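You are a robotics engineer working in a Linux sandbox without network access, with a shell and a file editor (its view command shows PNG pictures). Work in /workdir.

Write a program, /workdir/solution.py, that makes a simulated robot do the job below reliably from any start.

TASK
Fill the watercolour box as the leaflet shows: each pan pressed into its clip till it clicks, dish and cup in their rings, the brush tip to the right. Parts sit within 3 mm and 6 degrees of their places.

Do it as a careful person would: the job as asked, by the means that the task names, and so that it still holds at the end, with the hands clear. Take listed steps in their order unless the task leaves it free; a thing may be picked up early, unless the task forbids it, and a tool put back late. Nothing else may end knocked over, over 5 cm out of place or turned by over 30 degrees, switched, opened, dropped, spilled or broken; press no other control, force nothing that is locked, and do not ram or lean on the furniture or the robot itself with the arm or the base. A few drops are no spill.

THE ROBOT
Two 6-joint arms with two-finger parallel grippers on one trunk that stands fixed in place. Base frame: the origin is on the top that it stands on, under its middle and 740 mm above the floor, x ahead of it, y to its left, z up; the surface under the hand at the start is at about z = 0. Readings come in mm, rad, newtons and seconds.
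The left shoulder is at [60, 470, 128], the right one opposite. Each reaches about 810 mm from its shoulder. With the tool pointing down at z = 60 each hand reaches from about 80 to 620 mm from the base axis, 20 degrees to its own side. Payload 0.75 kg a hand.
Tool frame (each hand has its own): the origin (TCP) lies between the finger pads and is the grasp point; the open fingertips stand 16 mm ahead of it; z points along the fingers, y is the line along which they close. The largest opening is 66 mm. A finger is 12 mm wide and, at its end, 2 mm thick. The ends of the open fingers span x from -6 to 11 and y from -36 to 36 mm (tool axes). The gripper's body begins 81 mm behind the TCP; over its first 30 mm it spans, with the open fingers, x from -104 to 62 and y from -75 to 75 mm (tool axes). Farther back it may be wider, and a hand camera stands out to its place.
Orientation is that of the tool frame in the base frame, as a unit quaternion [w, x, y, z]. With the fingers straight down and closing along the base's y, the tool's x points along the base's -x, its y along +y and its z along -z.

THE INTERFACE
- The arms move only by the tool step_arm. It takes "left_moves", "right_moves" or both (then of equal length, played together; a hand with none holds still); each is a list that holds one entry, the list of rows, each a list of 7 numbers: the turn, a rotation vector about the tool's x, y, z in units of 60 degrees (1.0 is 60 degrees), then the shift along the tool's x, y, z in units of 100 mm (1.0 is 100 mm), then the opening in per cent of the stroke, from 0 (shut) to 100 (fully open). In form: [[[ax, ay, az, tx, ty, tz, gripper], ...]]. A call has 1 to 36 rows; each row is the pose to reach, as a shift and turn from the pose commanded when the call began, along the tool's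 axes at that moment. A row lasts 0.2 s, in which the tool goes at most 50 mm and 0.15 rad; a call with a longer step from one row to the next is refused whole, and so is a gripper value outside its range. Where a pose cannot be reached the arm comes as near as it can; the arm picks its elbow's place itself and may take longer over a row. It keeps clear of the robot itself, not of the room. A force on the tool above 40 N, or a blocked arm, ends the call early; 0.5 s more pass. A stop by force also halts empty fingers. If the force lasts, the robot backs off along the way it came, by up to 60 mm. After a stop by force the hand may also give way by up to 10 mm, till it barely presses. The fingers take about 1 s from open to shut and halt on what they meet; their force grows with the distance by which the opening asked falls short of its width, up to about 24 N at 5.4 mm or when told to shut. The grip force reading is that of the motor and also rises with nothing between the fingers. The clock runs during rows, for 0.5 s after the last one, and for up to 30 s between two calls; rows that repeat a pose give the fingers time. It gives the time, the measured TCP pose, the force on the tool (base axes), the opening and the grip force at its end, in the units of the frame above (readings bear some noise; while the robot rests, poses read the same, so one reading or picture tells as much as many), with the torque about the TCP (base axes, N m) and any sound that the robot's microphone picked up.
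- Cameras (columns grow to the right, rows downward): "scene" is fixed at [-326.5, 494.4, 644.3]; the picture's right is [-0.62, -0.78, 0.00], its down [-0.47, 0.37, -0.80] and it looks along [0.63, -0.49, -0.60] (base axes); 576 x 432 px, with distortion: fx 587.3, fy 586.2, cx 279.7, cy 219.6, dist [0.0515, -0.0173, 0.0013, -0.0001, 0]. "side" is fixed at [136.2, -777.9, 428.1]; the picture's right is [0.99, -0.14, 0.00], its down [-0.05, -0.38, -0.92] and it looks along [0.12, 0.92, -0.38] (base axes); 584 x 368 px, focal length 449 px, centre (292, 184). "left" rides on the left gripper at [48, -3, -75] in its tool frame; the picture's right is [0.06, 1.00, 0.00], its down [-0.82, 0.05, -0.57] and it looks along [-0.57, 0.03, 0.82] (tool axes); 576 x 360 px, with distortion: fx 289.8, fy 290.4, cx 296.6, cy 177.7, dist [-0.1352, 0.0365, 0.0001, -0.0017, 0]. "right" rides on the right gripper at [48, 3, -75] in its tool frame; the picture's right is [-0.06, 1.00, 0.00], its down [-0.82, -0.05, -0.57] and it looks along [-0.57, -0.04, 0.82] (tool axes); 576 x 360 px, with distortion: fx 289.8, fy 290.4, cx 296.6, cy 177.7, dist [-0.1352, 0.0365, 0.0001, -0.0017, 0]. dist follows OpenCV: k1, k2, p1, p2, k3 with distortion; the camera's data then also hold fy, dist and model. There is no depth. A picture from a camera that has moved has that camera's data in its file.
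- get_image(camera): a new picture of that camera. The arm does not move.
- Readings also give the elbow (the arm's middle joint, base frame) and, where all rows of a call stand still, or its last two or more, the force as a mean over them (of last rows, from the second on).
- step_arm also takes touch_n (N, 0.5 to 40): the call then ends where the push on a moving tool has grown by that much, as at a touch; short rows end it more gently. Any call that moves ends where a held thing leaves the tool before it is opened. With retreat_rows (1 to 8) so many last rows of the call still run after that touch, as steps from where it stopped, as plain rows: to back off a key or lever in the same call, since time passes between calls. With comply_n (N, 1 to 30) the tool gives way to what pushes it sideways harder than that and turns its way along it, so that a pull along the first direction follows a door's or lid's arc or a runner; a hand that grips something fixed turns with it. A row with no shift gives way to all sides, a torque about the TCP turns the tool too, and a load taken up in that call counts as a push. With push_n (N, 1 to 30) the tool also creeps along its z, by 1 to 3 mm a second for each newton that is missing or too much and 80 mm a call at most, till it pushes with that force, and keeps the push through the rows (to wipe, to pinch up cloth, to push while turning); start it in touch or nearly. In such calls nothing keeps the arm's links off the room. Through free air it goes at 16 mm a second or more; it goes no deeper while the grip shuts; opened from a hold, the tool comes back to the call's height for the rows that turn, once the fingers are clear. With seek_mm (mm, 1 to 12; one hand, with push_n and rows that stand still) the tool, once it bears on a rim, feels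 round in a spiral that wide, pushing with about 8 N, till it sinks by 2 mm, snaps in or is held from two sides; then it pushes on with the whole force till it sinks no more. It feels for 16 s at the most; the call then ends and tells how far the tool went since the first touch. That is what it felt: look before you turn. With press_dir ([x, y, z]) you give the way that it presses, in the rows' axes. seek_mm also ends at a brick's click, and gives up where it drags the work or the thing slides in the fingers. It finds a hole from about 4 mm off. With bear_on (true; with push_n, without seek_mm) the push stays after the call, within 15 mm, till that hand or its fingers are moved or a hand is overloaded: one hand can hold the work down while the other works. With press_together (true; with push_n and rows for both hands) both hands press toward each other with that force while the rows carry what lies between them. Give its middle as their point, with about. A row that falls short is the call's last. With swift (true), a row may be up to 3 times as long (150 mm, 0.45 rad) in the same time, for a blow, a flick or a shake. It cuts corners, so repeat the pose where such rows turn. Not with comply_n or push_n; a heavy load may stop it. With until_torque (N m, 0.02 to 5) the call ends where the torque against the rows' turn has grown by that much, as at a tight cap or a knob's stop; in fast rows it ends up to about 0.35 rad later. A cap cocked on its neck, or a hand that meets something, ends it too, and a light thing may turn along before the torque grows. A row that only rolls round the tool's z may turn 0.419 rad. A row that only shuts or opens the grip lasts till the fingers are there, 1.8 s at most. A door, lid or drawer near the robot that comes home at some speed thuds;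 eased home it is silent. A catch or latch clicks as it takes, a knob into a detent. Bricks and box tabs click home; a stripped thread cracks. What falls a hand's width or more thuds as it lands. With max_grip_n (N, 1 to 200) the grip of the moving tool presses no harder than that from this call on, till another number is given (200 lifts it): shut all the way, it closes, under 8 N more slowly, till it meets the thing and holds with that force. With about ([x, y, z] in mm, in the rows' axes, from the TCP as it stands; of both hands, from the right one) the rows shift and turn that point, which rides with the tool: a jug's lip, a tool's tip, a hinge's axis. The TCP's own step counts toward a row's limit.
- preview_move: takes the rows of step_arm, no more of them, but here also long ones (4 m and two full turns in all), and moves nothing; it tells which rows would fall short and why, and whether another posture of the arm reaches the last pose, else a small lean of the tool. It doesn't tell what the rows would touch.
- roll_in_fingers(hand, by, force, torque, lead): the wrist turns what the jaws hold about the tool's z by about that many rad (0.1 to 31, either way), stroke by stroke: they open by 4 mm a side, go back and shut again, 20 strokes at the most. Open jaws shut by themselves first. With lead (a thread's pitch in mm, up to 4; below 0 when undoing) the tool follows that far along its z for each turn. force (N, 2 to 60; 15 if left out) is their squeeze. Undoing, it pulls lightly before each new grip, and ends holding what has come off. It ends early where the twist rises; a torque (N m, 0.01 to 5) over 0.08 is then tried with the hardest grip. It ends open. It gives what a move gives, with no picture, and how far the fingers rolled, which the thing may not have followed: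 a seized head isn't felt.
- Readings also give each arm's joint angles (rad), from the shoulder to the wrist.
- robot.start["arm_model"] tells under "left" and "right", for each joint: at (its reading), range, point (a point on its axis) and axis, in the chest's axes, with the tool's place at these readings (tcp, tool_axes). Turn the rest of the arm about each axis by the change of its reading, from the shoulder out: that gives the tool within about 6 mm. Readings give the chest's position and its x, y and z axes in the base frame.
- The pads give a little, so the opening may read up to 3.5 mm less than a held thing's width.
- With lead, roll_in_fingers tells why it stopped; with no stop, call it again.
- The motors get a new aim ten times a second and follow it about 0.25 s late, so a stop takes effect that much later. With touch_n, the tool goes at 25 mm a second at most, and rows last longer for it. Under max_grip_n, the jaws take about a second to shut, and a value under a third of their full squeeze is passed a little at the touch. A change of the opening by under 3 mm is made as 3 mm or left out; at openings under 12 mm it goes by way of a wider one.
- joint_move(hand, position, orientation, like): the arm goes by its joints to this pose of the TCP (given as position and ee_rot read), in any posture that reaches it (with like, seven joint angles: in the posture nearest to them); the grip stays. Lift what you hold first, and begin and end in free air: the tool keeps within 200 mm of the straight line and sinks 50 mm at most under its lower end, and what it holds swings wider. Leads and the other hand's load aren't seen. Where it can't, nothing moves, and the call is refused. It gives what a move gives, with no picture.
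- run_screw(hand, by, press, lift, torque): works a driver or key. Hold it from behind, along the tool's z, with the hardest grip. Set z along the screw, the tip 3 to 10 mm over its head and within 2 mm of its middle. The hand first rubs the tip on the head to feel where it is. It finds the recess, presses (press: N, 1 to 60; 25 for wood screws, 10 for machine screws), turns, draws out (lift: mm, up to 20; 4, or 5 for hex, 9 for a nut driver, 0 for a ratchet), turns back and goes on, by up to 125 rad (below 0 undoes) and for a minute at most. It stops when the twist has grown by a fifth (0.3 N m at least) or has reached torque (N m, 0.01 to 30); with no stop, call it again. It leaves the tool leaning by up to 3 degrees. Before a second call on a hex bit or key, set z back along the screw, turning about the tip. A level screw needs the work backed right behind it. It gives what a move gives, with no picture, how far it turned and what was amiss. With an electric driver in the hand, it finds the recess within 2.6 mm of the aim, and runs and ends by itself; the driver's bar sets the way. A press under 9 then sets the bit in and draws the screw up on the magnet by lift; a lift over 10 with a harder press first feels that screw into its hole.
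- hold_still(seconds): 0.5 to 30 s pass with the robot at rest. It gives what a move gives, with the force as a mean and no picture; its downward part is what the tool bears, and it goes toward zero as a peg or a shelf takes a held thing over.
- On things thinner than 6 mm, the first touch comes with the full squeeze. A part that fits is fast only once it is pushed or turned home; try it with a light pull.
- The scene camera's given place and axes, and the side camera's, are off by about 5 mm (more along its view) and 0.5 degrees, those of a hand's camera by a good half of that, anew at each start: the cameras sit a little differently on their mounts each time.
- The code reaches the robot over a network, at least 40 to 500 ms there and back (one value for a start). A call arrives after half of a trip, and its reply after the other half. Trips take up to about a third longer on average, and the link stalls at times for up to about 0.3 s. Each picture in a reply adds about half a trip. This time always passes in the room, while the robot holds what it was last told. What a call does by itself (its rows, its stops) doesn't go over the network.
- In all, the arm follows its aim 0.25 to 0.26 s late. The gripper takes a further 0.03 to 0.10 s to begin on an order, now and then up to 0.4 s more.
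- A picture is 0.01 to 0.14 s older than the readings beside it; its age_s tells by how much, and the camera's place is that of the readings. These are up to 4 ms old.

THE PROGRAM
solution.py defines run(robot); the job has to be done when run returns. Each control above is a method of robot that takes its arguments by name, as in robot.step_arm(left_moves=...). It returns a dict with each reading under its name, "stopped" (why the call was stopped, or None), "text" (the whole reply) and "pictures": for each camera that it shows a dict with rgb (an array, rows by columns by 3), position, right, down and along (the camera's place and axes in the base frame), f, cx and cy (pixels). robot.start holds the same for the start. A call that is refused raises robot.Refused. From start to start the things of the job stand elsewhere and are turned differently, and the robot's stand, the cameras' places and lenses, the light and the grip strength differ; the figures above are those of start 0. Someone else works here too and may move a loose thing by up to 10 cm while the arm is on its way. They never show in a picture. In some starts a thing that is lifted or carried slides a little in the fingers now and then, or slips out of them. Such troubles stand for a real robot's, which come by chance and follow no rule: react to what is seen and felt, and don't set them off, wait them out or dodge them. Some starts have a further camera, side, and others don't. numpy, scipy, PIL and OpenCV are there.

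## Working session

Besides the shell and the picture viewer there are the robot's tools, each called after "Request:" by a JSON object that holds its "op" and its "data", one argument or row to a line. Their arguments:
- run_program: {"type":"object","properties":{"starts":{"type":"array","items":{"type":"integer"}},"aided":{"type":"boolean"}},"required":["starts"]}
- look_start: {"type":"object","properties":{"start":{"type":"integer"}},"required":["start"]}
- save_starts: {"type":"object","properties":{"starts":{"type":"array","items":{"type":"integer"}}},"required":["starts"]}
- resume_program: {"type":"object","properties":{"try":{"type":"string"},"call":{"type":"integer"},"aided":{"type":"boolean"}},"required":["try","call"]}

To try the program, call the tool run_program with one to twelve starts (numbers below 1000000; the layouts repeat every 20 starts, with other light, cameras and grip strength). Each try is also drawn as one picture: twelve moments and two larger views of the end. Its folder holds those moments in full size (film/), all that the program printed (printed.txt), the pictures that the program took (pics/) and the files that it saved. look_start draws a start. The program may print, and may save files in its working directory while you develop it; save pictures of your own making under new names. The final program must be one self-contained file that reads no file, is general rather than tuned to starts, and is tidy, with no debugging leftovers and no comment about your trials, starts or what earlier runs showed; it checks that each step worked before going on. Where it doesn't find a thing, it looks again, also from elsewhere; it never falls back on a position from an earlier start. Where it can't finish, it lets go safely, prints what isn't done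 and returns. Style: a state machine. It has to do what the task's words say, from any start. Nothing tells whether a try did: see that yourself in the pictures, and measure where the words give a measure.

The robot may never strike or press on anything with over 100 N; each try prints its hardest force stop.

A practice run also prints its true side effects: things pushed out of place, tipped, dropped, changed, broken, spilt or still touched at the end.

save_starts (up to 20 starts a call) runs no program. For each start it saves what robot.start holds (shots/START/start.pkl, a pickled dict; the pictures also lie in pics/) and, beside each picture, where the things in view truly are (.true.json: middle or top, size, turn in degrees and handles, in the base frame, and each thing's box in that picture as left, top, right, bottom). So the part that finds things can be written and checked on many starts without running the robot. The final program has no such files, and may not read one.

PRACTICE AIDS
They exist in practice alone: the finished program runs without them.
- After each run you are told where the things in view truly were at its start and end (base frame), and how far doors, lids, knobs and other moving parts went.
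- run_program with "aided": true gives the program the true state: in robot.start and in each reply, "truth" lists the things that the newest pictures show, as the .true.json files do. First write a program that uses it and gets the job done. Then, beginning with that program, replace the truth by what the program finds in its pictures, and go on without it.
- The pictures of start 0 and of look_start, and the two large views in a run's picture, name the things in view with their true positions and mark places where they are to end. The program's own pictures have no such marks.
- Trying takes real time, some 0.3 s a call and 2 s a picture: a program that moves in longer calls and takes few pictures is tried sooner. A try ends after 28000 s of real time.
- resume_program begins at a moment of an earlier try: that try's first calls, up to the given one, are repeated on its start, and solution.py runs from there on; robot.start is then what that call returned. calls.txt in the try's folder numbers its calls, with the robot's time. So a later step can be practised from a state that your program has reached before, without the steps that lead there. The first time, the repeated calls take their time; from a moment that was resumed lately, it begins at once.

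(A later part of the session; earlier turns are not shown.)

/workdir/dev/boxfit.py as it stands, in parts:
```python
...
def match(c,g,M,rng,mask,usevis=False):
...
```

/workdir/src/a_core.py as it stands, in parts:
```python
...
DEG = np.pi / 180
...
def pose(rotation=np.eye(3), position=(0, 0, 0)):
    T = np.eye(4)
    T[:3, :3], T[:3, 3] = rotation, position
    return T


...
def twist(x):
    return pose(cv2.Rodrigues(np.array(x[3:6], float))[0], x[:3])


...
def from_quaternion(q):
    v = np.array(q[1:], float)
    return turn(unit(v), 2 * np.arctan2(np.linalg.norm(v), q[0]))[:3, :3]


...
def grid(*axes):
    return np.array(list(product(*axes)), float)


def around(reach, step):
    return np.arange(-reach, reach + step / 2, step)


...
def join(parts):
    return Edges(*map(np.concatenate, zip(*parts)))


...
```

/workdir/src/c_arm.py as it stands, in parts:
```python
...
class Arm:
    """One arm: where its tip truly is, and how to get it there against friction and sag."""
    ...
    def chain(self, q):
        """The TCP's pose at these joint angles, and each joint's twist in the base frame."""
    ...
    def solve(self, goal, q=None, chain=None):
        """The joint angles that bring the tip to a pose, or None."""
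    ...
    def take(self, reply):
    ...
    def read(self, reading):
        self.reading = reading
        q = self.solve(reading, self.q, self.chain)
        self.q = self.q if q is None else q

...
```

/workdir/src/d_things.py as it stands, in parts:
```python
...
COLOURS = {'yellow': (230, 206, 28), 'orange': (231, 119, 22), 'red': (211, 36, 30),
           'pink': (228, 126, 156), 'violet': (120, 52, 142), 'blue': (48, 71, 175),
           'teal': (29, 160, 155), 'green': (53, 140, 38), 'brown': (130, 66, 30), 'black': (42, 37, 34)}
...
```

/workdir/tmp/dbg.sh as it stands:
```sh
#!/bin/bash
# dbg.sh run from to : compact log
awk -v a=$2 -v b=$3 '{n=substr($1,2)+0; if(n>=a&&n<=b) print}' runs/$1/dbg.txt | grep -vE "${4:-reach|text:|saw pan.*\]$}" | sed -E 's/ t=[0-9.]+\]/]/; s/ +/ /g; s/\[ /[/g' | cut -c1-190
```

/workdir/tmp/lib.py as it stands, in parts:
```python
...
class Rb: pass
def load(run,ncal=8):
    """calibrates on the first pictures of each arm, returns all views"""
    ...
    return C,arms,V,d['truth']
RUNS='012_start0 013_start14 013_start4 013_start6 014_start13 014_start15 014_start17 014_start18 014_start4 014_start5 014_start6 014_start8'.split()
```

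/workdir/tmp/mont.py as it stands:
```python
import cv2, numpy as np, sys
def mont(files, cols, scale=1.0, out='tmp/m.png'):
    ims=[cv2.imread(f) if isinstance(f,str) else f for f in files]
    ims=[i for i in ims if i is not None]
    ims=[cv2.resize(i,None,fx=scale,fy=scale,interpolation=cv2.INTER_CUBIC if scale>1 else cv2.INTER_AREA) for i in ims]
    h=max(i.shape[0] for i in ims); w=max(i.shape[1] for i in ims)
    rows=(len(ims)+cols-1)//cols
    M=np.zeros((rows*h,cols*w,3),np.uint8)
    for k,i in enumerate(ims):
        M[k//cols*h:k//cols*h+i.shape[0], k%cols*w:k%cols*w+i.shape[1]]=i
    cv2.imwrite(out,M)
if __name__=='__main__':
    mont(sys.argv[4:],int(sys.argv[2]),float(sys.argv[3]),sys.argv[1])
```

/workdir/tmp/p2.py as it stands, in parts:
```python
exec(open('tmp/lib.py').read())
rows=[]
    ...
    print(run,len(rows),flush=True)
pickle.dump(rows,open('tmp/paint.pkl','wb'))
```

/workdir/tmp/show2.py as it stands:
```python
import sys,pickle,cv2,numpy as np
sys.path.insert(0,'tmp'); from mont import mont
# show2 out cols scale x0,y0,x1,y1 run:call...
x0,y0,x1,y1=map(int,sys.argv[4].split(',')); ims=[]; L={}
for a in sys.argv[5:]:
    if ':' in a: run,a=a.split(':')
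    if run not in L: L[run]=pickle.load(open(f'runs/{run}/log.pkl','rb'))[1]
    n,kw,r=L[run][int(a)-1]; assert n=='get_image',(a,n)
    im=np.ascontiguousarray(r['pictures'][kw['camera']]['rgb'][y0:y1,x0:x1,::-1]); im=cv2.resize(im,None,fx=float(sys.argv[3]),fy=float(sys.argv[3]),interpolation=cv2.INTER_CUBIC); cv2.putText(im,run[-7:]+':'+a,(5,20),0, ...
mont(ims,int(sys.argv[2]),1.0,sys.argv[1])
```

```bash
cd /workdir; export OMP_NUM_THREADS=1 OPENBLAS_NUM_THREADS=1; cat > tmp/p4.py <<'EOF'
exec(open('tmp/lib.py').read())
R=pickle.load(open('tmp/paint.pkl','rb'))
from collections import defaultdict
for run in['014_start5','014_start13']:
    G=defaultdict(list)
    for r in R:
        if r['run']==run and r['up'] and r['side']=='left' and r['el']>0.6: G[r['pos']].append(r)
    print(run)
    for p,g in G.items():
        print(p,len(g),' '.join('%d:%s/%d'%(r['i'],r['c'].round().astype(int).tolist(),r['rim'].min()) for r in g[::max(1,len(g)//5)][:6]).replace(', ',','))
EOF
python3 tmp/p4.py; grep -n "== plan_grip red\|== choose\|plan " runs/014_start5/dbg.txt | grep -A1 "red" | cut -c1-150 | head -20
```

```text
014_start5
(425.0, 51.0) 4 31:[248,83,71]/251 35:[254,78,65]/253 40:[251,99,86]/253 148:[254,95,83]/252
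(449.0, 147.0) 16 31:[100,133,251]/254 50:[121,154,245]/253 148:[83,136,254]/254 547:[124,159,244]/253 616:[131,171,250]/254 679:[119,154,248]/254
(305.0, 109.0) 21 33:[129,118,109]/253 182:[77,70,65]/253 559:[97,87,80]/254 603:[95,85,79]/254 646:[89,79,73]/253 688:[101,90,84]/254
(330.0, 154.0) 4 42:[254,254,77]/253 44:[254,254,92]/254 48:[254,254,123]/248 56:[255,255,86]/247
(345.0, 224.0) 21 42:[107,252,86]/253 54:[108,253,87]/238 225:[98,251,79]/241 551:[112,254,90]/240 637:[92,234,73]/240 681:[110,248,89]/249
(194.0, 164.0) 4 44:[219,122,60]/244 210:[253,150,85]/249 227:[253,144,76]/254 229:[242,138,75]/250
(235.0, 213.0) 5 48:[252,205,60]/226 50:[254,216,73]/239 52:[253,231,68]/239 56:[254,212,50]/254 127:[254,199,41]/247
(194.0, 106.0) 3 50:[254,247,254]/254 187:[254,247,254]/254 190:[254,205,253]/254
(435.0, 291.0) 6 50:[208,101,247]/249 52:[226,105,249]/251 54:[207,93,251]/251 547:[220,111,247]/251 549:[227,106,250]/250 551:[221,100,252]/252
(362.0, 130.0) 2 102:[254,254,88]/249 104:[254,254,77]/248
(256.0, 152.0) 1 225:[254,227,254]/254
(424.0, 5.0) 2 253:[254,161,87]/253 256:[237,133,70]/250
(425.0, 5.0) 2 277:[251,148,80]/253 280:[229,129,67]/249
(422.0, 8.0) 2 315:[254,164,86]/253 318:[231,130,69]/250
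(424.0, 7.0) 2 350:[253,151,79]/253 353:[227,128,67]/251
(424.0, 8.0) 2 381:[249,145,77]/253 384:[227,128,69]/250
(427.0, 7.0) 2 412:[250,147,78]/253 415:[216,120,65]/250
(422.0, 13.0) 3 474:[236,135,69]/253 477:[201,111,60]/250 485:[202,108,52]/254
(423.0, 11.0) 2 517:[254,150,76]/252 519:[232,134,76]/250
(425.0, 6.0) 3 543:[254,177,97]/252 551:[253,213,154]/253 553:[254,148,84]/250
(256.0, 151.0) 6 545:[254,244,254]/253 555:[254,248,254]/254 559:[255,251,255]/254 679:[254,221,254]/253 681:[254,226,254]/254 684:[254,241,254]/254
(253.0, 152.0) 4 594:[254,223,254]/253 596:[254,214,254]/254 599:[254,222,254]/254 603:[254,250,254]/254
(254.0, 151.0) 4 637:[254,211,254]/253 639:[254,219,254]/254 642:[254,242,254]/254 646:[254,234,254]/254
014_start13
(366.0, 114.0) 7 31:[231,42,41]/213 33:[219,48,47]/205 42:[235,37,35]/227 48:[224,42,40]/189 54:[217,58,59]/206 93:[204,31,28]/221
(275.0, 109.0) 25 33:[54,50,53]/205 125:[63,58,62]/212 474:[71,66,70]/222 549:[68,64,67]/209 624:[68,63,67]/210
(375.0, 161.0) 9 42:[45,74,207]/222 48:[52,76,195]/187 50:[53,82,214]/211 54:[57,80,198]/211 95:[37,65,191]/239 121:[57,84,214]/208
(305.0, 161.0) 4 44:[254,225,24]/224 48:[253,232,28]/172 50:[254,234,32]/185 56:[253,220,22]/230
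(126.0, 207.0) 2 48:[242,123,38]/198 75:[249,122,25]/232
(375.0, 265.0) 9 48:[115,49,155]/192 50:[119,51,162]/207 52:[120,52,166]/215 54:[111,49,152]/208 121:[120,52,160]/189 123:[112,48,153]/193
(292.0, 207.0) 19 48:[56,146,49]/192 56:[45,141,40]/231 125:[58,145,54]/200 232:[71,140,68]/197 292:[75,148,72]/212 367:[85,165,82]/230
(189.0, 154.0) 3 50:[144,84,57]/215 116:[123,63,29]/219 123:[137,80,53]/208
(377.0, 258.0) 2 169:[122,52,168]/231 172:[113,49,154]/229
(377.0, 256.0) 2 184:[119,51,164]/227 186:[105,42,145]/231
(375.0, 257.0) 2 199:[118,51,162]/227 202:[120,53,163]/234
(375.0, 256.0) 10 214:[113,48,157]/224 229:[112,48,154]/219 259:[123,53,169]/234 289:[120,51,164]/230 349:[120,52,165]/230
(376.0, 255.0) 8 244:[121,52,166]/231 246:[104,41,143]/235 304:[112,47,154]/218 307:[101,43,139]/205 319:[108,46,149]/214 321:[113,45,157]/248
(373.0, 256.0) 2 274:[125,54,171]/234 277:[113,49,155]/226
(375.0, 254.0) 2 334:[113,48,155]/225 336:[109,44,151]/235
(374.0, 256.0) 4 379:[110,47,152]/219 382:[117,51,161]/236 424:[114,48,156]/224 427:[115,50,158]/233
(375.0, 255.0) 2 394:[118,50,163]/230 396:[112,45,155]/241
(377.0, 255.0) 2 409:[114,49,158]/222 411:[107,43,148]/231
(373.0, 257.0) 2 439:[112,47,154]/221 442:[109,46,149]/222
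(374.0, 257.0) 2 455:[115,49,159]/224 457:[113,50,154]/221
(371.0, 150.0) 4 471:[38,64,188]/229 474:[44,71,201]/240 501:[41,69,200]/233 504:[41,66,189]/231
(372.0, 150.0) 2 486:[38,65,191]/228 489:[42,67,191]/232
(370.0, 150.0) 2 516:[37,63,185]/223 519:[46,72,204]/244
(369.0, 152.0) 6 531:[36,63,185]/225 534:[47,75,210]/245 561:[38,65,192]/231 564:[42,68,194]/238 666:[35,61,180]/219 669:[44,71,199]/240
(370.0, 151.0) 4 546:[38,66,193]/230 549:[43,67,191]/235 621:[38,64,188]/226 624:[42,66,189]/231
(369.0, 151.0) 2 576:[37,63,185]/225 579:[43,69,195]/241
(369.0, 149.0) 4 591:[37,64,188]/225 594:[41,64,184]/232 606:[44,73,210]/238 609:[37,61,175]/218
(370.0, 152.0) 4 636:[33,58,174]/211 639:[45,73,206]/246 681:[40,68,198]/232 684:[43,69,196]/238
(371.0, 151.0) 2 651:[39,66,195]/230 654:[41,66,189]/233
(371.0, 152.0) 2 696:[35,60,181]/219 698:[35,63,194]/246
179:[146 t=240.6] == plan_grip red
180:[146 t=240.6]    plan left [426.45  50.59  17.8    0.     0.   174.91] pick [-0.03 -0.34 -0.94] hold [  -0.86    0.      2.36 -116.41  116.41  -20
222:[182 t=297.9] == choose red
224:[185 t=307.9] == choose red
230:[187 t=312.2] == choose red
231:[187 t=312.2] == plan_grip red
232:[187 t=312.2]    plan left [194.36 105.87  18.22  31.46 177.24   0.  ] pick [ 0.66 -0.24 -0.71] hold [   0.      0.      1.     68.89    0.   -166
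248:[203 t=346.2] == choose red
250:[205 t=351.4] == choose red
254:[207 t=356.9] == choose red
255:[207 t=356.9] == plan_grip red
256:[207 t=356.9]    plan left [ 251.61  152.38   28.5  -119.72  -14.93 -119.72] pick [-0.69 -0.17 -0.71] hold [ -0.     0.     1.   166.31  -0.   -68
273:[225 t=394.6] == choose red
277:[227 t=398.7] == choose red
278:[227 t=398.7] == plan_grip red
279:[227 t=398.7]    plan left [194.77 165.7   17.26  -0.    -0.   110.36] pick [-0.32 -0.12 -0.94] hold [  -0.86    0.      2.36 -116.41  116.41  -20
306:[253 t=443.3] == choose red
307:[253 t=443.3] == plan_grip red
308:[253 t=443.3]    plan left [426.14   5.24  18.28  -0.     0.   106.22] pick [ 0.33  0.1  -0.94] hold [  -0.86    0.      2.36 -116.41  116.41  -20
326:[277 t=496.1] == choose red
```

```bash
cd /workdir; export OMP_NUM_THREADS=1 OPENBLAS_NUM_THREADS=1; cat > tmp/p5.py <<'EOF'
exec(open('tmp/lib.py').read())
R=pickle.load(open('tmp/paint.pkl','rb'))
from collections import defaultdict
def name2(paints,ws=0.5,wsh=2e-5,thr=0.25):
    casts = np.exp(grid(around(0.2, 0.1), [0], around(0.2, 0.1)))
    shades, sheens = grid(around(0.24, 0.08), (0, 12, 25, 45)).T
    seen = np.log(np.array(paints) + 40.0)
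    best = np.inf, None, None
    for level, cast in product(np.exp(around(0.8, 0.1)), casts):
        expected = np.exp(shades)[:, None, None] * level * cast * (np.array(list(COLOURS.values())) + sheens[:, None, None])
        misses = ((seen[:, None, None] - np.log(np.minimum(expected, 255) + 40)) ** 2).sum(3)
        costs = (misses + (ws * shades ** 2 + wsh * sheens ** 2)[:, None]).min(1)
        rows, columns = linear_sum_assignment(costs)
        total = costs[rows, columns].sum() + 0.3 * (np.log(cast) ** 2).sum() + 0.02 * np.log(level) ** 2
        if total < best[0]:
            best = total, costs, zip(rows, columns)
    name2.costs=best[1]
    return {list(COLOURS)[column]: row for row, column in best[2] if best[1][row, column] < thr}
rng=np.random.default_rng(0)
for run in RUNS:
    G=defaultdict(list); seen0=set()
    for r in R:
        if r['run']==run and r['up'] and r['side']=='left' and r['el']>0.55:
            if r['i']<=57: seen0.add(r['pos'])
            G[r['pos']].append(r)
    G=[G[p] for p in seen0]
    base=name2([np.median([r['c'] for r in g],axis=0) for g in G]); ident={v:k for k,v in base.items()}
    worst=max(name2.costs[row,list(COLOURS).index(n)] for n,row in base.items())
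    res=[]
    for f in(name_colours,name2):
        wrong=lost=0; rng=np.random.default_rng(0); ex=set()
        for t in range(25):
            idx=[k for k in rng.permutation(len(G)) if k in ident][rng.integers(0,3):]
            out=f([G[k][rng.integers(len(G[k]))]['c'] for k in idx])
            w=[(ident[idx[row]],n) for n,row in out.items() if ident[idx[row]]!=n]; wrong+=len(w); ex|=set(w); lost+=len(idx)-len(out)
        res.append((wrong,lost,ex))
    print(run,len(G),len(base),round(worst,3),res,flush=True)
EOF
time python3 tmp/p5.py
```

```text
012_start0 10 10 0.015 [(1, 0, {('red', 'brown')}), (0, 0, set())]
013_start14 10 10 0.138 [(0, 0, set()), (0, 0, set())]
013_start4 9 9 0.009 [(0, 0, set()), (0, 0, set())]
013_start6 9 9 0.014 [(0, 0, set()), (0, 0, set())]
014_start13 8 8 0.021 [(0, 0, set()), (0, 0, set())]
014_start15 9 9 0.012 [(1, 4, {('black', 'violet')}), (0, 0, set())]
014_start17 9 9 0.009 [(0, 0, set()), (0, 0, set())]
014_start18 9 9 0.023 [(0, 0, set()), (0, 0, set())]
014_start4 9 9 0.009 [(0, 0, set()), (0, 0, set())]
014_start5 9 9 0.013 [(1, 0, {('orange', 'yellow')}), (0, 0, set())]
014_start6 9 9 0.061 [(0, 0, set()), (0, 0, set())]
014_start8 9 9 0.006 [(0, 0, set()), (0, 0, set())]
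real	1m8.022s
user	1m7.824s
sys	0m0.112s
```

```bash
cd /workdir; export OMP_NUM_THREADS=1 OPENBLAS_NUM_THREADS=1; cat tmp/q4.py; cat > tmp/k1.py <<'EOF'
exec(open('tmp/lib.py').read())
import re as _re
out=[]
for run in['012_start0','014_start4','014_start6','013_start14','014_start18']:
    st,log=pickle.load(open(f'runs/{run}/log.pkl','rb')); r=Rb(); r.start=st
    arms={s:Arm(r,s) for s in('left','right')}; cmd={}
    press={int(m.group(1)):float(m.group(2)) for m in _re.finditer(r'\[(\d+) t=\S+\]\s+press (\d+)',open(f'runs/{run}/dbg.txt').read())}
    for i,(n,kw,rep) in enumerate(log,1):
        if isinstance(rep,tuple) or n=='get_image': continue
        for s,a in arms.items():
            q0=a.q.copy(); a.take(rep)
            if n=='joint_move' and kw['hand']==s: cmd[s]=pose(from_quaternion(kw['orientation']),kw['position'])
            if n=='step_arm' and s+'_moves' in kw and s in cmd:
                x=np.array(kw[s+'_moves'][0][-1]); cmd[s]=cmd[s]@twist(np.r_[x[3:6]*100,x[:3]*60*DEG])
                if rep['stopped'] or 'out of reach' in rep['text']: del cmd[s]; continue
                qc=a.solve(cmd[s],a.q,a.chain)
                if qc is None: continue
                T,S=a.chain(a.q); F=np.array(rep[s+'_force'],float); M=np.array(rep[s+'_ft_torque'],float)*1000
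                tau=S.T@np.r_[F,M+np.cross(T[:3,3],F)]
                out.append(dict(run=run,i=i,side=s,q=a.q,q0=q0,qc=qc,tau=tau,F=F,mF=a.force,M=M,load=a.load(a.q),press=press.get(i),T=T,S=S))
pickle.dump(out,open('tmp/k.pkl','wb'))
for run in sorted({o['run'] for o in out}):
    O=[o for o in out if o['run']==run and o['side']=='left']; line_=[]
    for j in range(6):
        A=np.array([[o['qc'][j]-o['q'][j],o['load'][j],1] for o in O]); b=np.array([o['tau'][j] for o in O])
        x=np.linalg.lstsq(A,b,rcond=None)[0]; line_.append('%.0f (%.0f %.0f ±%.0f)'%(x[0]/1000,x[1],x[2],(A@x-b).std()))
    print(run,len(O),' | '.join(line_))
EOF
python3 tmp/k1.py
```

```text
exec(open('tmp/lib.py').read())
np.set_printoptions(suppress=True,linewidth=220,precision=1)
run=sys.argv[1]; st,log=pickle.load(open(f'runs/{run}/log.pkl','rb')); cmd={}; r0=Rb(); r0.start=st; arm=Arm(r0,'left')
rngs=[tuple(map(int,a.split('-'))) for a in sys.argv[2:]]
for i,(name,kw,r) in enumerate(log):
    if isinstance(r,tuple): continue
    if name=='joint_move': cmd[kw['hand']]=pose(from_quaternion(kw['orientation']),kw['position'])
    if name=='step_arm':
        side=list(kw)[0].split('_')[0]; rows=np.array(kw[side+'_moves'][0]); x=rows[-1]
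        cmd[side]=cmd[side]@twist(np.r_[x[3:6]*100,x[:3]*60*DEG]); R=pose(from_quaternion(r[side+'_ee_rot']),r[side+'_position'])
        if r['stopped']: cmd[side]=R
        if any(a<=i+1<=b for a,b in rngs) and side=='left':
            arm.take(r); qa=arm.solve(cmd[side],arm.q,arm.chain)
            print(i+1,len(rows),round(x[6]),R[:3,3],R[:3,3]-cmd[side][:3,3],'dq',(arm.q-qa)*1000,'F',r[side+'_force'],r[side+'_ft_torque'],r['left_gripper_width'],r['clock'],'OOR' if 'out of reach' in r['text'] else '')
012_start0 203 -19 (0 -44 ±246) | -170 (-4268 989 ±1455) | -175 (-2396 -714 ±1133) | -30 (-1568 12 ±186) | -63 (-2574 60 ±628) | -6 (106892 8 ±51)
013_start14 200 -17 (0 -10 ±254) | -162 (-4031 684 ±1410) | -196 (-5460 1056 ±1066) | -25 (-1426 23 ±187) | -67 (16 -27 ±586) | -4 (-1176599 28 ±58)
014_start18 844 -27 (0 -22 ±234) | -137 (-4048 1053 ±1269) | -136 (-6412 2139 ±1075) | -28 (-1637 8 ±169) | -56 (-3547 12 ±538) | -6 (-14059 5 ±43)
014_start4 260 -25 (0 -20 ±266) | -163 (-5324 1140 ±1512) | -159 (-1975 -322 ±1101) | -40 (-3134 -3 ±242) | -68 (-1318 -29 ±710) | -7 (70288 -5 ±52)
014_start6 225 -22 (0 39 ±365) | -170 (-4788 1051 ±1568) | -196 (-4778 776 ±1283) | -43 (-1478 34 ±252) | -70 (-1498 -63 ±709) | -5 (-440644 3 ±43)
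```

```bash
cd /workdir; export OMP_NUM_THREADS=1 OPENBLAS_NUM_THREADS=1; cat > tmp/k2.py <<'EOF'
import pickle,numpy as np
np.set_printoptions(suppress=True,linewidth=220,precision=1)
O=pickle.load(open('tmp/k.pkl','rb'))
n=0
for a,b in zip(O,O[1:]):
    if b['press'] and b['run'] in('012_start0','014_start6') :
        for o in([a,b] if not a['press'] else [b]):
            print(o['run'][-2:],o['i'],o['press'],'e',(o['qc']-o['q'])*1000,'tau',o['tau']/100,'mv',(o['q']-o['q0'])*1000,'F',o['mF'],o['M']/100)
        n+=1
        if n>26: break
print()
for j in range(6):
    P=[(a,b) for a,b in zip(O,O[1:]) if b['press'] and b['i']==a['i']+1 and b['run']==a['run']]
    x=np.array([(b['qc']-b['q']-a['qc']+a['q'])[j] for a,b in P]); y=np.array([(b['tau']-a['tau'])[j] for a,b in P])
    k=x@y/(x@x); print(j,len(P),k/1000,(y-k*x).std(),y.std())
EOF
python3 tmp/k2.py
```

```text
t0 74 None e [  0.3   5.    1.1   7.7 -16.4  -2.4] tau [ -2.2 -45.3  -6.2  -4.   19.8   0.4] mv [-0.3  2.8 -4.6  0.9  3.9  1.8] F [-3.4  4.7 10.8] [ 0.4 -0.5  0.2]
t0 75 16.0 e [  0.2  21.9   2.1  16.6 -25.8  -1.2] tau [ -4.1 -84.3 -19.4  -9.1  30.4  -0.8] mv [-0.2  1.6  1.8  0.5 -1.5  0.4] F [-4.4  7.4 20.2] [ 1.8 -0.1 -0.8]
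t0 95 None e [ 0.1  2.5 -0.3  8.2 -9.  -0.5] tau [ -2.5 -43.9 -15.7  -4.7  10.3  -0.1] mv [-0.1  0.8 -0.9 -0.   0.1 -0.1] F [ 0.2 -0.5 11.2] [ 0.3 -0.2 -0.2]
t0 96 16.0 e [  1.1  17.6   6.5  12.7 -24.3  -2.6] tau [  1.7 -95.9 -42.6  -9.   16.4  -0.2] mv [-1.1  2.1  0.   3.2  1.2  1.7] F [-0.1  1.2 19.1] [4.  0.5 0.1]
t0 118 None e [ 0.1 -0.2  6.8 -8.9  7.9  2.2] tau [ -2.5 -50.6 -43.7   4.2 -12.9   0.9] mv [-0.1  1.2 -1.7  0.4  2.7 -2.9] F [ 2.1 -2.9  8.9] [-0.7  0.6  0.7]
t0 119 16.0 e [ -0.1  17.4  16.8 -17.   19.7  -0.9] tau [  1.2 -81.2 -59.2   8.2 -15.4   1.9] mv [ 0.1  0.6 -0.9 -0.1  2.3  0.4] F [ 1.4 -3.3 13.8] [-4.  -0.9  2.2]
t0 120 22.0 e [ -0.1  25.3  23.1 -20.   28.8  -1.7] tau [   1.3 -105.1  -85.2    9.8  -24.3    0.9] mv [ 0.1  2.9 -0.7 -2.2 -0.2  1.2] F [ 3.3 -5.6 17.3] [-3.8  0.   0.9]
t0 143 None e [-0.3  2.3  2.3 -8.6 13.  -0.2] tau [ -3.1 -51.2 -42.    4.1 -12.2   1. ] mv [ 0.3 -0.9  2.7  0.  -3.8 -0.2] F [ 2.1 -3.1  9.1] [-0.7  1.   0.7]
t0 144 16.0 e [  0.3  19.1  16.5 -17.7  18.5   3. ] tau [ -1.9 -80.  -57.3   5.7 -13.9   0.5] mv [-0.3  0.1 -0.4  0.6  2.7 -3.3] F [ 1.5 -3.2 14.3] [-2.   0.4  0.4]
t0 145 22.0 e [ -0.5  27.2  24.5 -19.8  26.8  -2. ] tau [   0.2 -113.6  -80.1    9.5  -20.     1.3] mv [ 0.5  2.6 -1.8 -2.4  1.3  1.9] F [ 1.8 -3.6 18.6] [-4.5 -0.3  1.4]
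t0 164 None e [ 1.7 -0.5  4.7 -6.2  6.8  1.1] tau [ -3.  -39.6 -21.4   1.9  -3.1   0.7] mv [-1.7  4.2 -0.8 -0.3  5.3 -2.8] F [-0.5  1.   6.4] [-1.9 -0.5  0.8]
t0 165 16.0 e [  0.3  20.9  16.6 -15.8  22.1   1.8] tau [ -1.9 -85.7 -53.2   5.  -10.6   0.3] mv [-0.3  1.2 -1.4  0.8  2.4 -3.3] F [ 0.5 -1.  14.8] [-3.1 -0.3  0.3]
t0 166 22.0 e [ -0.4  27.6  31.5 -15.7  23.1  -0.9] tau [  -4.8 -124.1  -89.9    7.1  -24.5    1.3] mv [ 0.4  5.6 -9.5 -4.5  8.7 -0.5] F [ 3.5 -5.3 19.1] [-3.  -0.9  1.6]
t0 183 None e [-0.1  4.4  4.6 -5.7 11.1 -2. ] tau [ -1.7 -44.6 -37.4   3.7 -10.    0.5] mv [ 0.1 -0.3  0.9  0.2  1.4  0.1] F [ 1.4 -1.8  8.6] [-2.  -0.3  0.6]
t0 184 16.0 e [  1.1  18.   15.5 -16.8  22.    1.7] tau [  1.4 -64.9 -57.8   7.6 -16.9   1.5] mv [-1.1  0.7  0.1  3.6  1.4 -3.5] F [ 1.8 -4.1 13.6] [-3.7 -0.9  1.8]
t0 185 22.0 e [  1.1  24.1  24.6 -19.3  25.4   5.6] tau [ -1.3 -93.8 -81.2   7.3 -22.4   0.4] mv [-1.1  3.2 -2.9  1.4  4.4 -7.3] F [ 2.8 -5.4 17.7] [-3.4 -1.9  1. ]
t0 186 28.0 e [ -0.9  36.5  27.3 -19.4  35.5  -3.5] tau [  -2.6 -103.8  -91.     8.2  -26.3    0.7] mv [ 0.9 -0.5  0.4 -3.3  0.2  1.8] F [ 2.8 -5.1 21.1] [-4.9 -2.4  1.4]
t0 187 34.0 e [ -1.4  44.2  35.4 -21.2  38.7  -1.8] tau [  -4.5 -130.  -113.1    9.8  -32.     1.4] mv [ 1.4  0.5 -1.8 -5.9  3.5  0.2] F [ 3.8 -7.2 27.2] [-5.  -3.   2.3]
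t0 208 None e [ 0.7  3.2  4.4 -4.   8.8 -3.2] tau [ -1.7 -38.  -29.8   3.   -8.6   0.8] mv [-0.7  0.3  0.4  0.2  1.5  0.7] F [ 0.7 -0.8  7.3] [-2.4 -0.9  1.1]
t0 209 16.0 e [ -0.3  18.3  15.  -11.   23.   -2.7] tau [ -0.3 -66.1 -70.7   7.4 -23.3   1.2] mv [ 0.3  0.4  0.1  0.  -0.6  0.3] F [ 4.  -7.2 12.5] [-1.5  1.5  0.8]
t0 210 22.0 e [  0.6  25.9  21.2 -13.7  29.3   0.1] tau [ -2.4 -90.5 -76.1   6.5 -22.1   0.7] mv [-0.6  2.   0.1 -1.5  0.4 -2.5] F [ 3.8 -5.4 16.9] [-4.2 -1.3  1. ]
t0 230 None e [-0.4  4.2  5.1 -3.4  2.2 -2.5] tau [  1.7 -36.7 -18.8   2.9  -1.8   0.7] mv [ 0.4  1.  -3.1 -2.  10.3  1.2] F [-0.2  1.2  7.8] [-1.9 -0.7  0.9]
t0 231 16.0 e [  0.2  16.1  15.6 -11.1  22.6  -2. ] tau [  2.  -66.7 -57.4   5.4 -17.8   0.6] mv [-0.2  5.2 -2.9 -1.6  2.   0.9] F [ 1.9 -3.  12.6] [-3.  -1.6  1.1]
t0 255 None e [ 0.6  5.4 -0.2 -8.  13.7 -0.5] tau [ -6.1 -50.3 -34.3   2.1  -7.2   1. ] mv [-0.6 -1.1  2.4  2.8 -3.5 -2.7] F [ 0.3 -0.8  9.6] [-0.5  0.6  0.9]
t0 256 16.0 e [  0.4  20.3  11.8 -10.9  22.9  -3.6] tau [ -2.3 -86.  -65.4   5.8 -16.7   0.7] mv [-0.4  0.9  1.3 -1.8  0.2  0.6] F [ 2.  -2.8 16.1] [-2.2  1.   0.4]
t0 276 None e [-0.1  4.6 -0.3 -5.2 11.4 -2.9] tau [  0.2 -49.  -33.9   3.4  -7.9   0.7] mv [ 0.1 -0.8  2.1  0.2 -1.3 -0.2] F [ 0.2 -0.7  7.7] [-1.1  0.5  0.5]
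t0 277 16.0 e [ -0.6  19.1  14.  -10.4  22.   -0.1] tau [ -2.7 -88.1 -68.7   5.  -19.4   0.9] mv [ 0.6  2.4 -1.1 -1.5  1.5 -2.8] F [ 1.8 -4.  14.7] [-1.7  0.6  0.7]
t6 71 None e [ 0.   3.   3.9 -6.5  6.5  0.4] tau [  0.  -37.5 -19.    3.3  -1.6   0.1] mv [-0.   0.9 -2.2 -0.1  5.5 -0.5] F [-1.   0.9  6.5] [-2.1 -1.   0.6]
t6 72 16.0 e [ -0.4  22.5  12.2 -13.9  25.2  -0.1] tau [  4.5 -91.5 -66.6  10.  -16.6  -0.5] mv [ 0.4 -0.   0.8 -1.9 -0.7 -0.2] F [ 1.5 -3.3 14.6] [-2.5 -1.4  0.1]
t6 73 22.0 e [  0.6  31.6  20.5 -21.7  31.2   0.3] tau [   3.9 -109.1  -85.7   12.9  -25.5    0.2] mv [-0.6  2.  -0.7  0.5  0.8 -0.9] F [ 3.5 -6.5 17.2] [-4.  -2.3  1.3]
t6 93 None e [ 0.  -1.2  4.3 -2.8  8.1 -0.8] tau [  4.7 -34.  -23.6   5.4  -6.1   0.9] mv [-0.   2.4 -0.7 -3.8  4.9  0.7] F [-0.4 -0.9  4.8] [-1.5 -0.3  1.1]
t6 94 16.0 e [ -0.4  18.6  12.5 -11.7  28.4  -0.2] tau [ -1.  -89.4 -70.8   8.  -23.2  -0.1] mv [ 0.4  2.   2.7 -3.8 -2.  -0.2] F [ 3.5 -6.3 13.3] [-2.9 -2.4  0.9]
t6 113 None e [ 0.3  2.3  0.6 -2.8 12.8 -3.1] tau [  2.2 -44.2 -30.3   5.9  -6.8   0.5] mv [-0.3  1.   2.2 -4.  -0.6  2.2] F [ 1.4 -2.5  7. ] [-0.4  1.5  0. ]
t6 114 16.0 e [  0.5  23.3  12.4 -16.7  25.9   1.3] tau [  -2.5 -101.5  -81.4   10.   -27.4    0.1] mv [-0.5  0.1  2.2  0.8  0.2 -2.6] F [ 4.2 -7.7 15.1] [-1.5  0.1  0.2]
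t6 115 22.0 e [ -1.4  33.1  24.  -17.5  32.5  -3.3] tau [  11.1 -117.4  -89.9   14.9  -28.3    0.7] mv [ 1.4  2.4 -2.2 -4.2  2.   1.9] F [ 2.7 -7.  17.6] [-2.1 -0.9  1.2]
t6 135 None e [-0.7  2.  -0.3 -2.6 11.4 -0.1] tau [ -4.4 -66.7 -48.8   4.  -16.2  -0.4] mv [ 0.7  0.4  6.8 -3.2 -4.1 -1.1] F [ 2.8 -3.8  9.8] [-0.3 -0.2 -0.3]
t6 136 16.0 e [ -0.5  24.4  16.4 -11.9  21.8  -2.5] tau [  -4.4 -112.4  -81.4    8.2  -26.4   -0.1] mv [ 0.5 -1.1  2.1 -2.1 -0.7  1. ] F [ 3.3 -6.7 14.8] [-1.  0.  0.]
t6 137 22.0 e [ -0.2  32.9  28.7 -17.1  27.1  -2.7] tau [   1.5 -131.6  -90.5   11.5  -27.9   -0.1] mv [ 0.2  2.8 -2.9 -1.8  2.4  1. ] F [ 2.7 -5.9 18.8] [-4.3 -1.5  0.7]
t6 156 None e [ 0.6  0.1  4.3 -6.3  3.3  0.5] tau [  7.2 -34.3 -15.1   4.4   0.2   0.1] mv [-0.6  0.8  1.6 -0.1  6.4 -2.6] F [-0.8  0.3  5.9] [-1.4 -1.1  0.8]
t6 157 16.0 e [  0.5  22.5  16.8 -17.8  27.1   0.4] tau [ -2.2 -99.5 -75.4  10.2 -27.6  -0.3] mv [-0.5 -0.   2.  -1.5  1.4 -3. ] F [ 3.2 -6.1 12.9] [-2.9 -2.7  1.3]
t6 158 22.0 e [  0.1  32.8  32.3 -20.5  29.8  -3.7] tau [   2.6 -117.7  -84.    14.6  -28.1    0.6] mv [-0.1  2.6 -5.7 -6.7 10.2  0.9] F [ 1.6 -5.6 16.4] [-4.8 -2.   2.1]
t6 159 28.0 e [  0.5  44.8  36.2 -25.4  40.2  -1.3] tau [   6.8 -132.7  -91.3   15.2  -28.9   -0.3] mv [-0.5  3.6 -1.9 -9.6 11.1 -1.9] F [ 2.4 -8.2 18.4] [-5.5 -4.   2.1]

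0 95 -17.78676778022618 473.5748000302483 474.04130265829366
1 95 -219.71037717034545 1024.7081158727588 1438.869927841798
2 95 -224.86001903223502 1383.2675017887107 1612.9932209623414
3 95 -42.676091199778185 180.1641188006659 290.3088519871268
4 95 -85.3812929493021 577.4731923948732 1045.6157879107416
5 95 0.39154506977744846 69.42097206079407 69.4355124598113
```

```bash
cd /workdir; export OMP_NUM_THREADS=1 OPENBLAS_NUM_THREADS=1; cat > tmp/k3.py <<'EOF'
import pickle,numpy as np
from scipy.optimize import least_squares
np.set_printoptions(suppress=True,linewidth=220,precision=2)
O=pickle.load(open('tmp/k.pkl','rb')); D=[]
for k,(a,b) in enumerate(zip(O,O[1:])):
    if b['press'] and not a['press'] and b['i']==a['i']+1:
        j=k+1
        while O[j+1]['press'] and O[j+1]['i']==O[j]['i']+1: j+=1
        b=O[j]; p=b['T'][:3,3]+b['T'][:3,:3]@[3,0,18]
        J=b['S'][:3]+np.cross(b['S'][3:].T,p).T
        D.append((J,b['qc']-a['qc'],b['q']-a['q'],b['mF']-a['mF'],b['press']-6,b['T'][:3,2]))
print(len(D))
def pred(x,d):
    K=np.exp(x[[0,0,1,2,3,2]])*1000; J,dc,dq,F,_,_=d
    return -np.linalg.solve(J/K@J.T,J@(dc-dq))
def res(x): return np.concatenate([pred(x,d)-d[3] for d in D])
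x0=np.log([300,300,45,45.]); print('now',res(x0).reshape(-1,3).mean(0),res(x0).reshape(-1,3).std(0))
r=least_squares(res,x0); print(np.exp(r.x),r.fun.reshape(-1,3).mean(0),r.fun.reshape(-1,3).std(0))
r=least_squares(lambda y:res(y[[0,0,1,1]]),x0[[0,2]]); print(np.exp(r.x),r.fun.reshape(-1,3).mean(0),r.fun.reshape(-1,3).std(0))
print('measured dF/dnom',np.mean([d[3]/d[4] for d in D],0),'tip moved',np.mean([d[0]@d[2] for d in D],0),np.std([d[0]@d[2] for d in D],0),'tool z',np.mean([d[5] for d in D],0))
EOF
python3 tmp/k3.py
```

```text
53
now [-0.78  1.69  4.77] [1.78 4.14 3.59]
[218.55 190.34  75.52  92.61] [-0.09 -0.21 -0.13] [1.43 2.54 1.44]
[212.62  81.09] [-0.   -0.54 -0.17] [1.41 2.53 1.48]
measured dF/dnom [ 0.07 -0.11  0.67] tip moved [-0.11  0.67 -1.48] [0.28 1.11 1.06] tool z [-0.01 -0.16 -0.94]
```

```bash
cd /workdir; tmp/dbg.sh 014_start5 60 182 "reach|text:|saw|==" | head -90; for r in 014_start4 014_start6 012_start0 013_start14 014_start18 014_start15 014_start13; do echo $r; grep -h "   box" runs/$r/dbg.txt | sed -E 's/.*box \[//; s/\]//' | awk '{d=sqrt($1*$1+$2*$2); s=$7; n++; if(d>2.5) printf("(%.1f %.1f yaw %.1f sc %.2f n %d) ",$1,$2,$6,$7,$8); if(s<m||n==1)m=s; t+=s} END{print "\n  n",n,"min",m,"mean",t/n}' | cut -c1-700; done
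```

```text
[62] grip 28.9 [-2.49 2.35 -0.52]
[65] held [0.19 -0.02 -0.82 -0.04 1.51 -0.06] 0.66 91
[65] box [1.05 4.71 0.1 -0.22 0.44 0.3 ] 0.54 140
[68] held [0.17 -0.08 -0.71 -0.03 1.99 -0.2 ] 1.0 138
[68] box [0.21 0.06 -0.01 0. -0.03 -0.05] 0.46 90
[68] off [0.43 0.49 7.15]
[70] down [0.79 -1.1 4.48] [0.59 -1.12 9.13]
[72] held [0.15 -0.05 -0.68 -0.14 1.85 -0.21] 0.9 124
[72] box [0.02 0.03 -0.03 0.02 -0.03 0.02] 0.44 88
[72] off [0.97 0.79 8.51]
[75] down [0.84 -2.58 4.1 ] [-0.62 0.58 10.15]
[77] held [0.19 -0.11 -0.76 -0.22 1.78 -0.29] 0.91 125
[77] box [-0.03 -0.12 -0.04 0.02 0.03 -0.02] 0.41 82
[77] off [0.58 1.08 8.46]
[81] down [0.91 -1.21 4.45] [0.41 -1.28 10.15]
[83] held [0.16 0.02 -0.7 -0.09 1.9 -0.24] 0.89 123
[83] box [0.38 -0.1 -1.08 -0.18 -0.03 0.03] 0.43 82
[83] off [1.38 0.17 8.85]
[87] down [1.75 -2.16 5.65] [1.13 -1.98 10.53]
[89] held [0.21 -0.09 -0.81 0.03 2.27 -0.15] 0.97 134
[89] box [0.02 -0.25 -0.07 0.04 -0.01 0.08] 0.46 90
[89] off [0.31 0.81 7.94]
[91] down [-0.22 -0.3 5.71] [1.4 -2.32 11.1 ]
[91] TROUBLE it does not go into its place
[102] plan left [363.24 129.73 18.36 0. -0. 105.51] pick [-0.33 -0.09 -0.94] hold [-0.86 0. 2.36 -116.41 116.41 -20.53] 45.0 [44. 82. 22.1 0. 0. 0. ] True
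[104] hover [-0.11 -0.17 -0.65 0.06 -0. -0.15]
[108] grip 28.9 [-1.01 1.38 -0.72]
[111] held [0.5 0. -0.12 -0.14 1.9 -0.15] 0.78 109
[111] box [1.07 -0.32 0.58 -0.05 0.01 0.09] 0.52 126
[113] held [0.63 -0.06 -0.44 0.03 0.04 -0.1 ] 0.96 115
[113] box [0.22 0.17 -0.06 -0.05 0.07 -0.08] 0.52 103
[113] off [1.62 0.19 9.26]
[117] down [-0.09 0.4 0.92] [0.22 -0.69 9.4 ]
[118] press 16 [340.3 44.27 25.22] [0.94 -2.38 14.35]
[119] press 22 [340.64 44.22 24.18] [2.92 -4.61 16.67]
[124] box [0.25 1.31 0.17 -0.11 -0.06 0.03] 0.6 168
[124] home yellow [-0.18 0.04 0.48 0.45 0.32 0.1 ] 0.97 186
[124] plan left [234.9 212.41 17.7 0. 0. 2.72] pick [-0.02 0.34 -0.94] hold [-0.86 0. 2.36 -116.41 116.41 -20.53] 45.0 [44. 56. 22.1 0. 0. 0. ] True
[127] hover [1.14 -0.08 0.88 -0.07 -0. 0.19]
[132] grip 28.9 [1.65 -3.36 -0.8 ]
[136] held [-0.45 0. 0.02 0.07 2.61 -0.07] 0.67 92
[136] box [-0.22 -0.13 0.64 -0.14 -0.03 -0.09] 0.57 157
[138] held [-0.55 0.01 0.12 -0.41 1.86 -0.4 ] 0.97 134
[138] box [-0.08 0.09 -0.38 0.14 -0.08 0. ] 0.62 132
[138] off [0.56 0.02 8.9 ]
[140] down [0.03 -0.15 0.82] [0.74 -1.34 9.07]
[141] press 16 [341.13 17.52 24.81] [1.3 -2.69 13.72]
[146] box [0.58 0.08 0.14 0.04 -0.03 -0.15] 0.67 176
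[146] home orange [-0.03 0.3 -0.21 0.54 0.11 -0.36] 0.97 187
[146] plan left [426.45 50.59 17.8 0. 0. 174.91] pick [-0.03 -0.34 -0.94] hold [-0.86 0. 2.36 -116.41 116.41 -20.53] 45.0 [44. 30. 22.1 0. 0. 0. ] True
[148] hover [-0.72 0.02 -1.77 0.09 -0. -0.24]
[151] grip 28.9 [0.48 -0.63 4.24]
[154] held [0.3 -0.08 -3.92 0.19 -19.86 -0.1 ] 0.82 98
[154] box [-0.13 0.07 0.55 -0.16 -0.03 -0. ] 0.61 183
[157] held [-1.81 0.06 1.11 0.29 -12.17 -0.12] 0.7 90
[157] box [0.49 -0.09 -0.23 0.13 -0.13 0.03] 0.46 119
[157] off [0. 0.05 3.19]
[161] down [-1.26 0.62 -0.73] [1.62 -3.67 6.13]
[162] press 16 [341.09 -8.22 26. ] [4.21 -6.42 14.33]
[163] press 22 [340.97 -8.06 25.82] [5.12 -9.34 17.54]
[164] press 28 [340.72 -7.7 25.53] [5.26 -9.72 18.73]
[165] press 33 [340.42 -6.38 23.95] [5.81 -10.56 21.85]
[166] press 38 [340.77 -5.63 23.29] [5.56 -10.45 28.45]
[171] box [-0.67 0.42 0.03 -0.02 0.12 0.15] 0.51 187
[171] home red [0.01 -0.11 0.49 -0.87 0.67 -0.07] 0.79 152
[175] press 16 [341.56 -10.62 30.19] [0.17 -0.82 14.75]
[176] press 22 [341.36 -10.24 30.21] [2.99 -6.3 18.42]
[177] press 28 [341.15 -10.11 30.17] [4.12 -8.4 23.27]
[178] press 33 [341.02 -9.64 30.2 ] [2.57 -5.84 24.41]
[179] press 38 [340.82 -9.47 30.02] [6.72 -12.22 28.56]
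[182] box [-0.66 0.88 -0. -0.08 0.01 -0.02] 0.7 251
[182] home red [-0.37 0.32 0.83 0.32 0.58 0.86] 1.0 192
014_start4

  n 43 min 0.63 mean 0.773023
014_start6

  n 42 min 0.64 mean 0.834762
012_start0

  n 39 min 0.73 mean 0.866923
013_start14

  n 42 min 0.73 mean 0.861429
014_start18
(-3.7 2.4 yaw 0.2 sc 0.75 n 125) (-2.4 -4.0 yaw 0.7 sc 0.41 n 88) (-1.2 -2.2 yaw 1.6 sc 0.36 n 84) 
  n 49 min 0.3 mean 0.753673
014_start15

  n 93 min 0.25 mean 0.812473
014_start13

  n 9 min 0.72 mean 0.806667
```

```bash
cd /workdir; export OMP_NUM_THREADS=1 OPENBLAS_NUM_THREADS=1; cat > tmp/t1.py <<'EOF'
import pickle,sys
run=sys.argv[1]; st,log=pickle.load(open(f'runs/{run}/log.pkl','rb'))
for i in range(int(sys.argv[2]),int(sys.argv[3])+1):
    n,kw,r=log[i-1]
    if isinstance(r,tuple): continue
    if r.get('heard'): print(i,'heard',r['heard'])
    if n=='get_image':
        b=[t for t in r['truth'] if 'paint box' in t['name']]
        print(i,[(t['centre'],t['yaw'],t['tilt']) for t in r['truth'] if t['name']=='paint pan' and t['centre'][2]>20],b and (b[0]['centre'],b[0]['yaw']))
EOF
python3 tmp/t1.py 014_start5 112 190; python3 tmp/show2.py tmp/o.png 3 2.5 180,20,420,200 014_start5:154 157 171 182 65 111
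```

```text
113 [([341.0, 42.0, 31.0], -90.0, 2)] ([295.0, -40.0, 20.0], -90.0)
119 heard snap
124 [([340.0, 43.0, 22.0], -90.0, 0)] ([296.0, -39.0, 20.0], -90.0)
127 [([340.0, 43.0, 22.0], -90.0, 0)] ([296.0, -39.0, 20.0], -90.0)
136 [([340.0, 43.0, 22.0], -90.0, 0), ([341.0, 19.0, 52.0], 90.0, 0)] ([296.0, -39.0, 20.0], -90.0)
138 [([340.0, 43.0, 22.0], -90.0, 0), ([340.0, 17.0, 31.0], 90.0, 2)] ([296.0, -39.0, 20.0], -90.0)
141 heard snap
146 [([341.0, 43.0, 22.0], -90.0, 0), ([340.0, 17.0, 22.0], 89.0, 0)] ([296.0, -38.0, 20.0], -90.0)
148 [([341.0, 43.0, 22.0], -90.0, 0), ([340.0, 17.0, 22.0], 89.0, 0)] ([296.0, -38.0, 20.0], -90.0)
154 [([341.0, 43.0, 22.0], -90.0, 0), ([340.0, 17.0, 22.0], 89.0, 0), ([341.0, -9.0, 52.0], -91.0, 1)] ([296.0, -38.0, 20.0], -90.0)
157 [([341.0, 43.0, 22.0], -90.0, 0), ([340.0, 17.0, 22.0], 89.0, 0), ([340.0, -9.0, 27.0], -90.0, 20)] ([296.0, -38.0, 20.0], -90.0)
171 [([340.0, 44.0, 22.0], -90.0, 0), ([340.0, 18.0, 22.0], 89.0, 0), ([340.0, -8.0, 23.0], -90.0, 0)] ([296.0, -38.0, 20.0], -90.0)
182 [([339.0, 45.0, 22.0], -90.0, 0), ([339.0, 19.0, 22.0], 90.0, 0), ([339.0, -7.0, 23.0], -89.0, 0)] ([295.0, -37.0, 20.0], -90.0)
185 [([339.0, 45.0, 22.0], -90.0, 0), ([339.0, 19.0, 22.0], 90.0, 0), ([339.0, -7.0, 23.0], -89.0, 0)] ([295.0, -37.0, 20.0], -90.0)
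187 [([339.0, 45.0, 22.0], -90.0, 0), ([339.0, 19.0, 22.0], 90.0, 0), ([339.0, -7.0, 23.0], -89.0, 0)] ([295.0, -37.0, 20.0], -90.0)
190 [([339.0, 45.0, 22.0], -90.0, 0), ([339.0, 19.0, 22.0], 90.0, 0), ([339.0, -7.0, 23.0], -89.0, 0)] ([295.0, -37.0, 20.0], -90.0)
```

```bash
cd /workdir; export OMP_NUM_THREADS=1 OPENBLAS_NUM_THREADS=1; cat > tmp/t2.py <<'EOF'
import pickle,sys,re,numpy as np
for run in sys.argv[1:]:
    st,log=pickle.load(open(f'runs/{run}/log.pkl','rb')); seq=[]; out=[]; name=None
    for l in open(f'runs/{run}/dbg.txt'):
        m=re.match(r'\[(\d+) t=\S+\] == (\w+) (\w+)',l)
        if m:
            if seq: out.append(name+':'+' '.join(seq)); seq=[]
            name=m.group(3)+('^' if m.group(2)=='press_on_top' else '')
        m=re.match(r'\[(\d+) t=\S+\]\s+press (\d+)',l)
        if m:
            n,kw,r=log[int(m.group(1))-1]; s=list(kw)[0].split('_')[0]; F=np.array(r.get(s+'_mean force',r[s+'_force']))
            seq.append('%.0f/%.0f%s'%(F[2],np.hypot(*F[:2]),'*' if 'snap' in str(r.get('heard')) else ''))
    print(run,' | '.join(out[:16]))
EOF
python3 tmp/t2.py 012_start0 013_start14 013_start4 013_start6 014_start13 014_start15 014_start17 014_start18 014_start4 014_start5 014_start6 014_start8
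```

```text
012_start0 yellow:20/9* | orange:19/1* | red:14/4 17/6* | pink:14/4 19/4* | violet:15/1 19/6* | blue:14/4 18/6 21/6 27/8* | teal:12/8 17/7* | green:13/4* | brown:16/3* | black:15/4*
013_start14 yellow:18/2* | orange:13/3 17/5 17/9 23/8 27/10 | orange^:14/3* | red:15/1* | pink:13/3* | violet:15/0* | blue:15/2* | teal:13/6* | green:14/4 16/4* | brown:14/2 17/5* | black:14/7 17/5 18/11*
013_start4 yellow:21/2* | violet:13/5 17/5 19/10* | blue:14/4* | teal:20/1* | green:18/0* | brown:18/1* | black:11/8 17/10 17/13 21/11*
013_start6 yellow:14/2 18/7* | orange:14/9 17/7* | red:13/9 18/7* | pink:15/1* | violet:15/9 18/8* | blue:14/2* | teal:15/7 16/6* | green:15/4 20/9* | brown:14/6 17/9 21/8* | black:15/6*
014_start13 yellow:14/3 16/5* | orange:14/10 17/5 19/8* | red:14/4 18/8*
014_start15 yellow:16/3* | orange:15/6* | red:15/5 17/8* | pink:14/3* | violet:15/8 16/8* | blue:13/6* | teal:13/6 16/7* | green:14/1 17/4* | black:14/3 17/6 20/6 24/10 27/10 | black^:15/9 18/8 21/6 24/10 29/12 | brown:15/4 19/7* | black:15/2*
014_start17 yellow:20/0* | orange:19/3* | red:14/6 17/6* | blue:19/1* | teal:20/1* | green:18/1* | brown:15/4* | black:14/3 19/3 23/5 23/8 30/12 | red:15/2* | red:20/1 25/1 28/2 34/5 | red:17/3 24/1 26/6 30/4 | red:20/3* | red:20/1*
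014_start18 yellow:14/9 17/7* | orange:11/8 15/9* | red:14/7 17/10* | pink:14/8 17/10* | violet:13/4 17/5 22/10 24/8 25/9 | blue:13/6 14/8* | blue:21/4 28/2 32/3 36/3 | blue:18/1* | teal:20/1* | green:14/7 16/5*
014_start4 yellow:15/5 18/6* | orange:20/6* | red:21/1* | pink:20/0* | violet:13/7 16/5 19/9* | blue:14/3* | teal:22/1* | green:21/2* | brown:20/5* | black:18/5*
014_start5 yellow:14/3 17/5* | orange:14/3* | red:14/8 18/11 19/11 22/12 28/12 | red^:15/1 18/7 23/9 24/6 29/14 | violet:12/2* | blue:14/4* | teal:14/4* | green:13/5* | brown:15/1* | red:14/3 16/5*
014_start6 yellow:15/4 17/7* | orange:13/7* | red:15/9 18/7* | pink:15/7 19/6* | violet:13/7 16/6 18/9 | violet^:14/4* | blue:15/4 19/7 22/6 26/8 30/7 | blue^:14/4* | teal:13/6 16/8* | green:13/3* | brown:13/6* | black:13/5 16/7*
014_start8 yellow:16/7*
```

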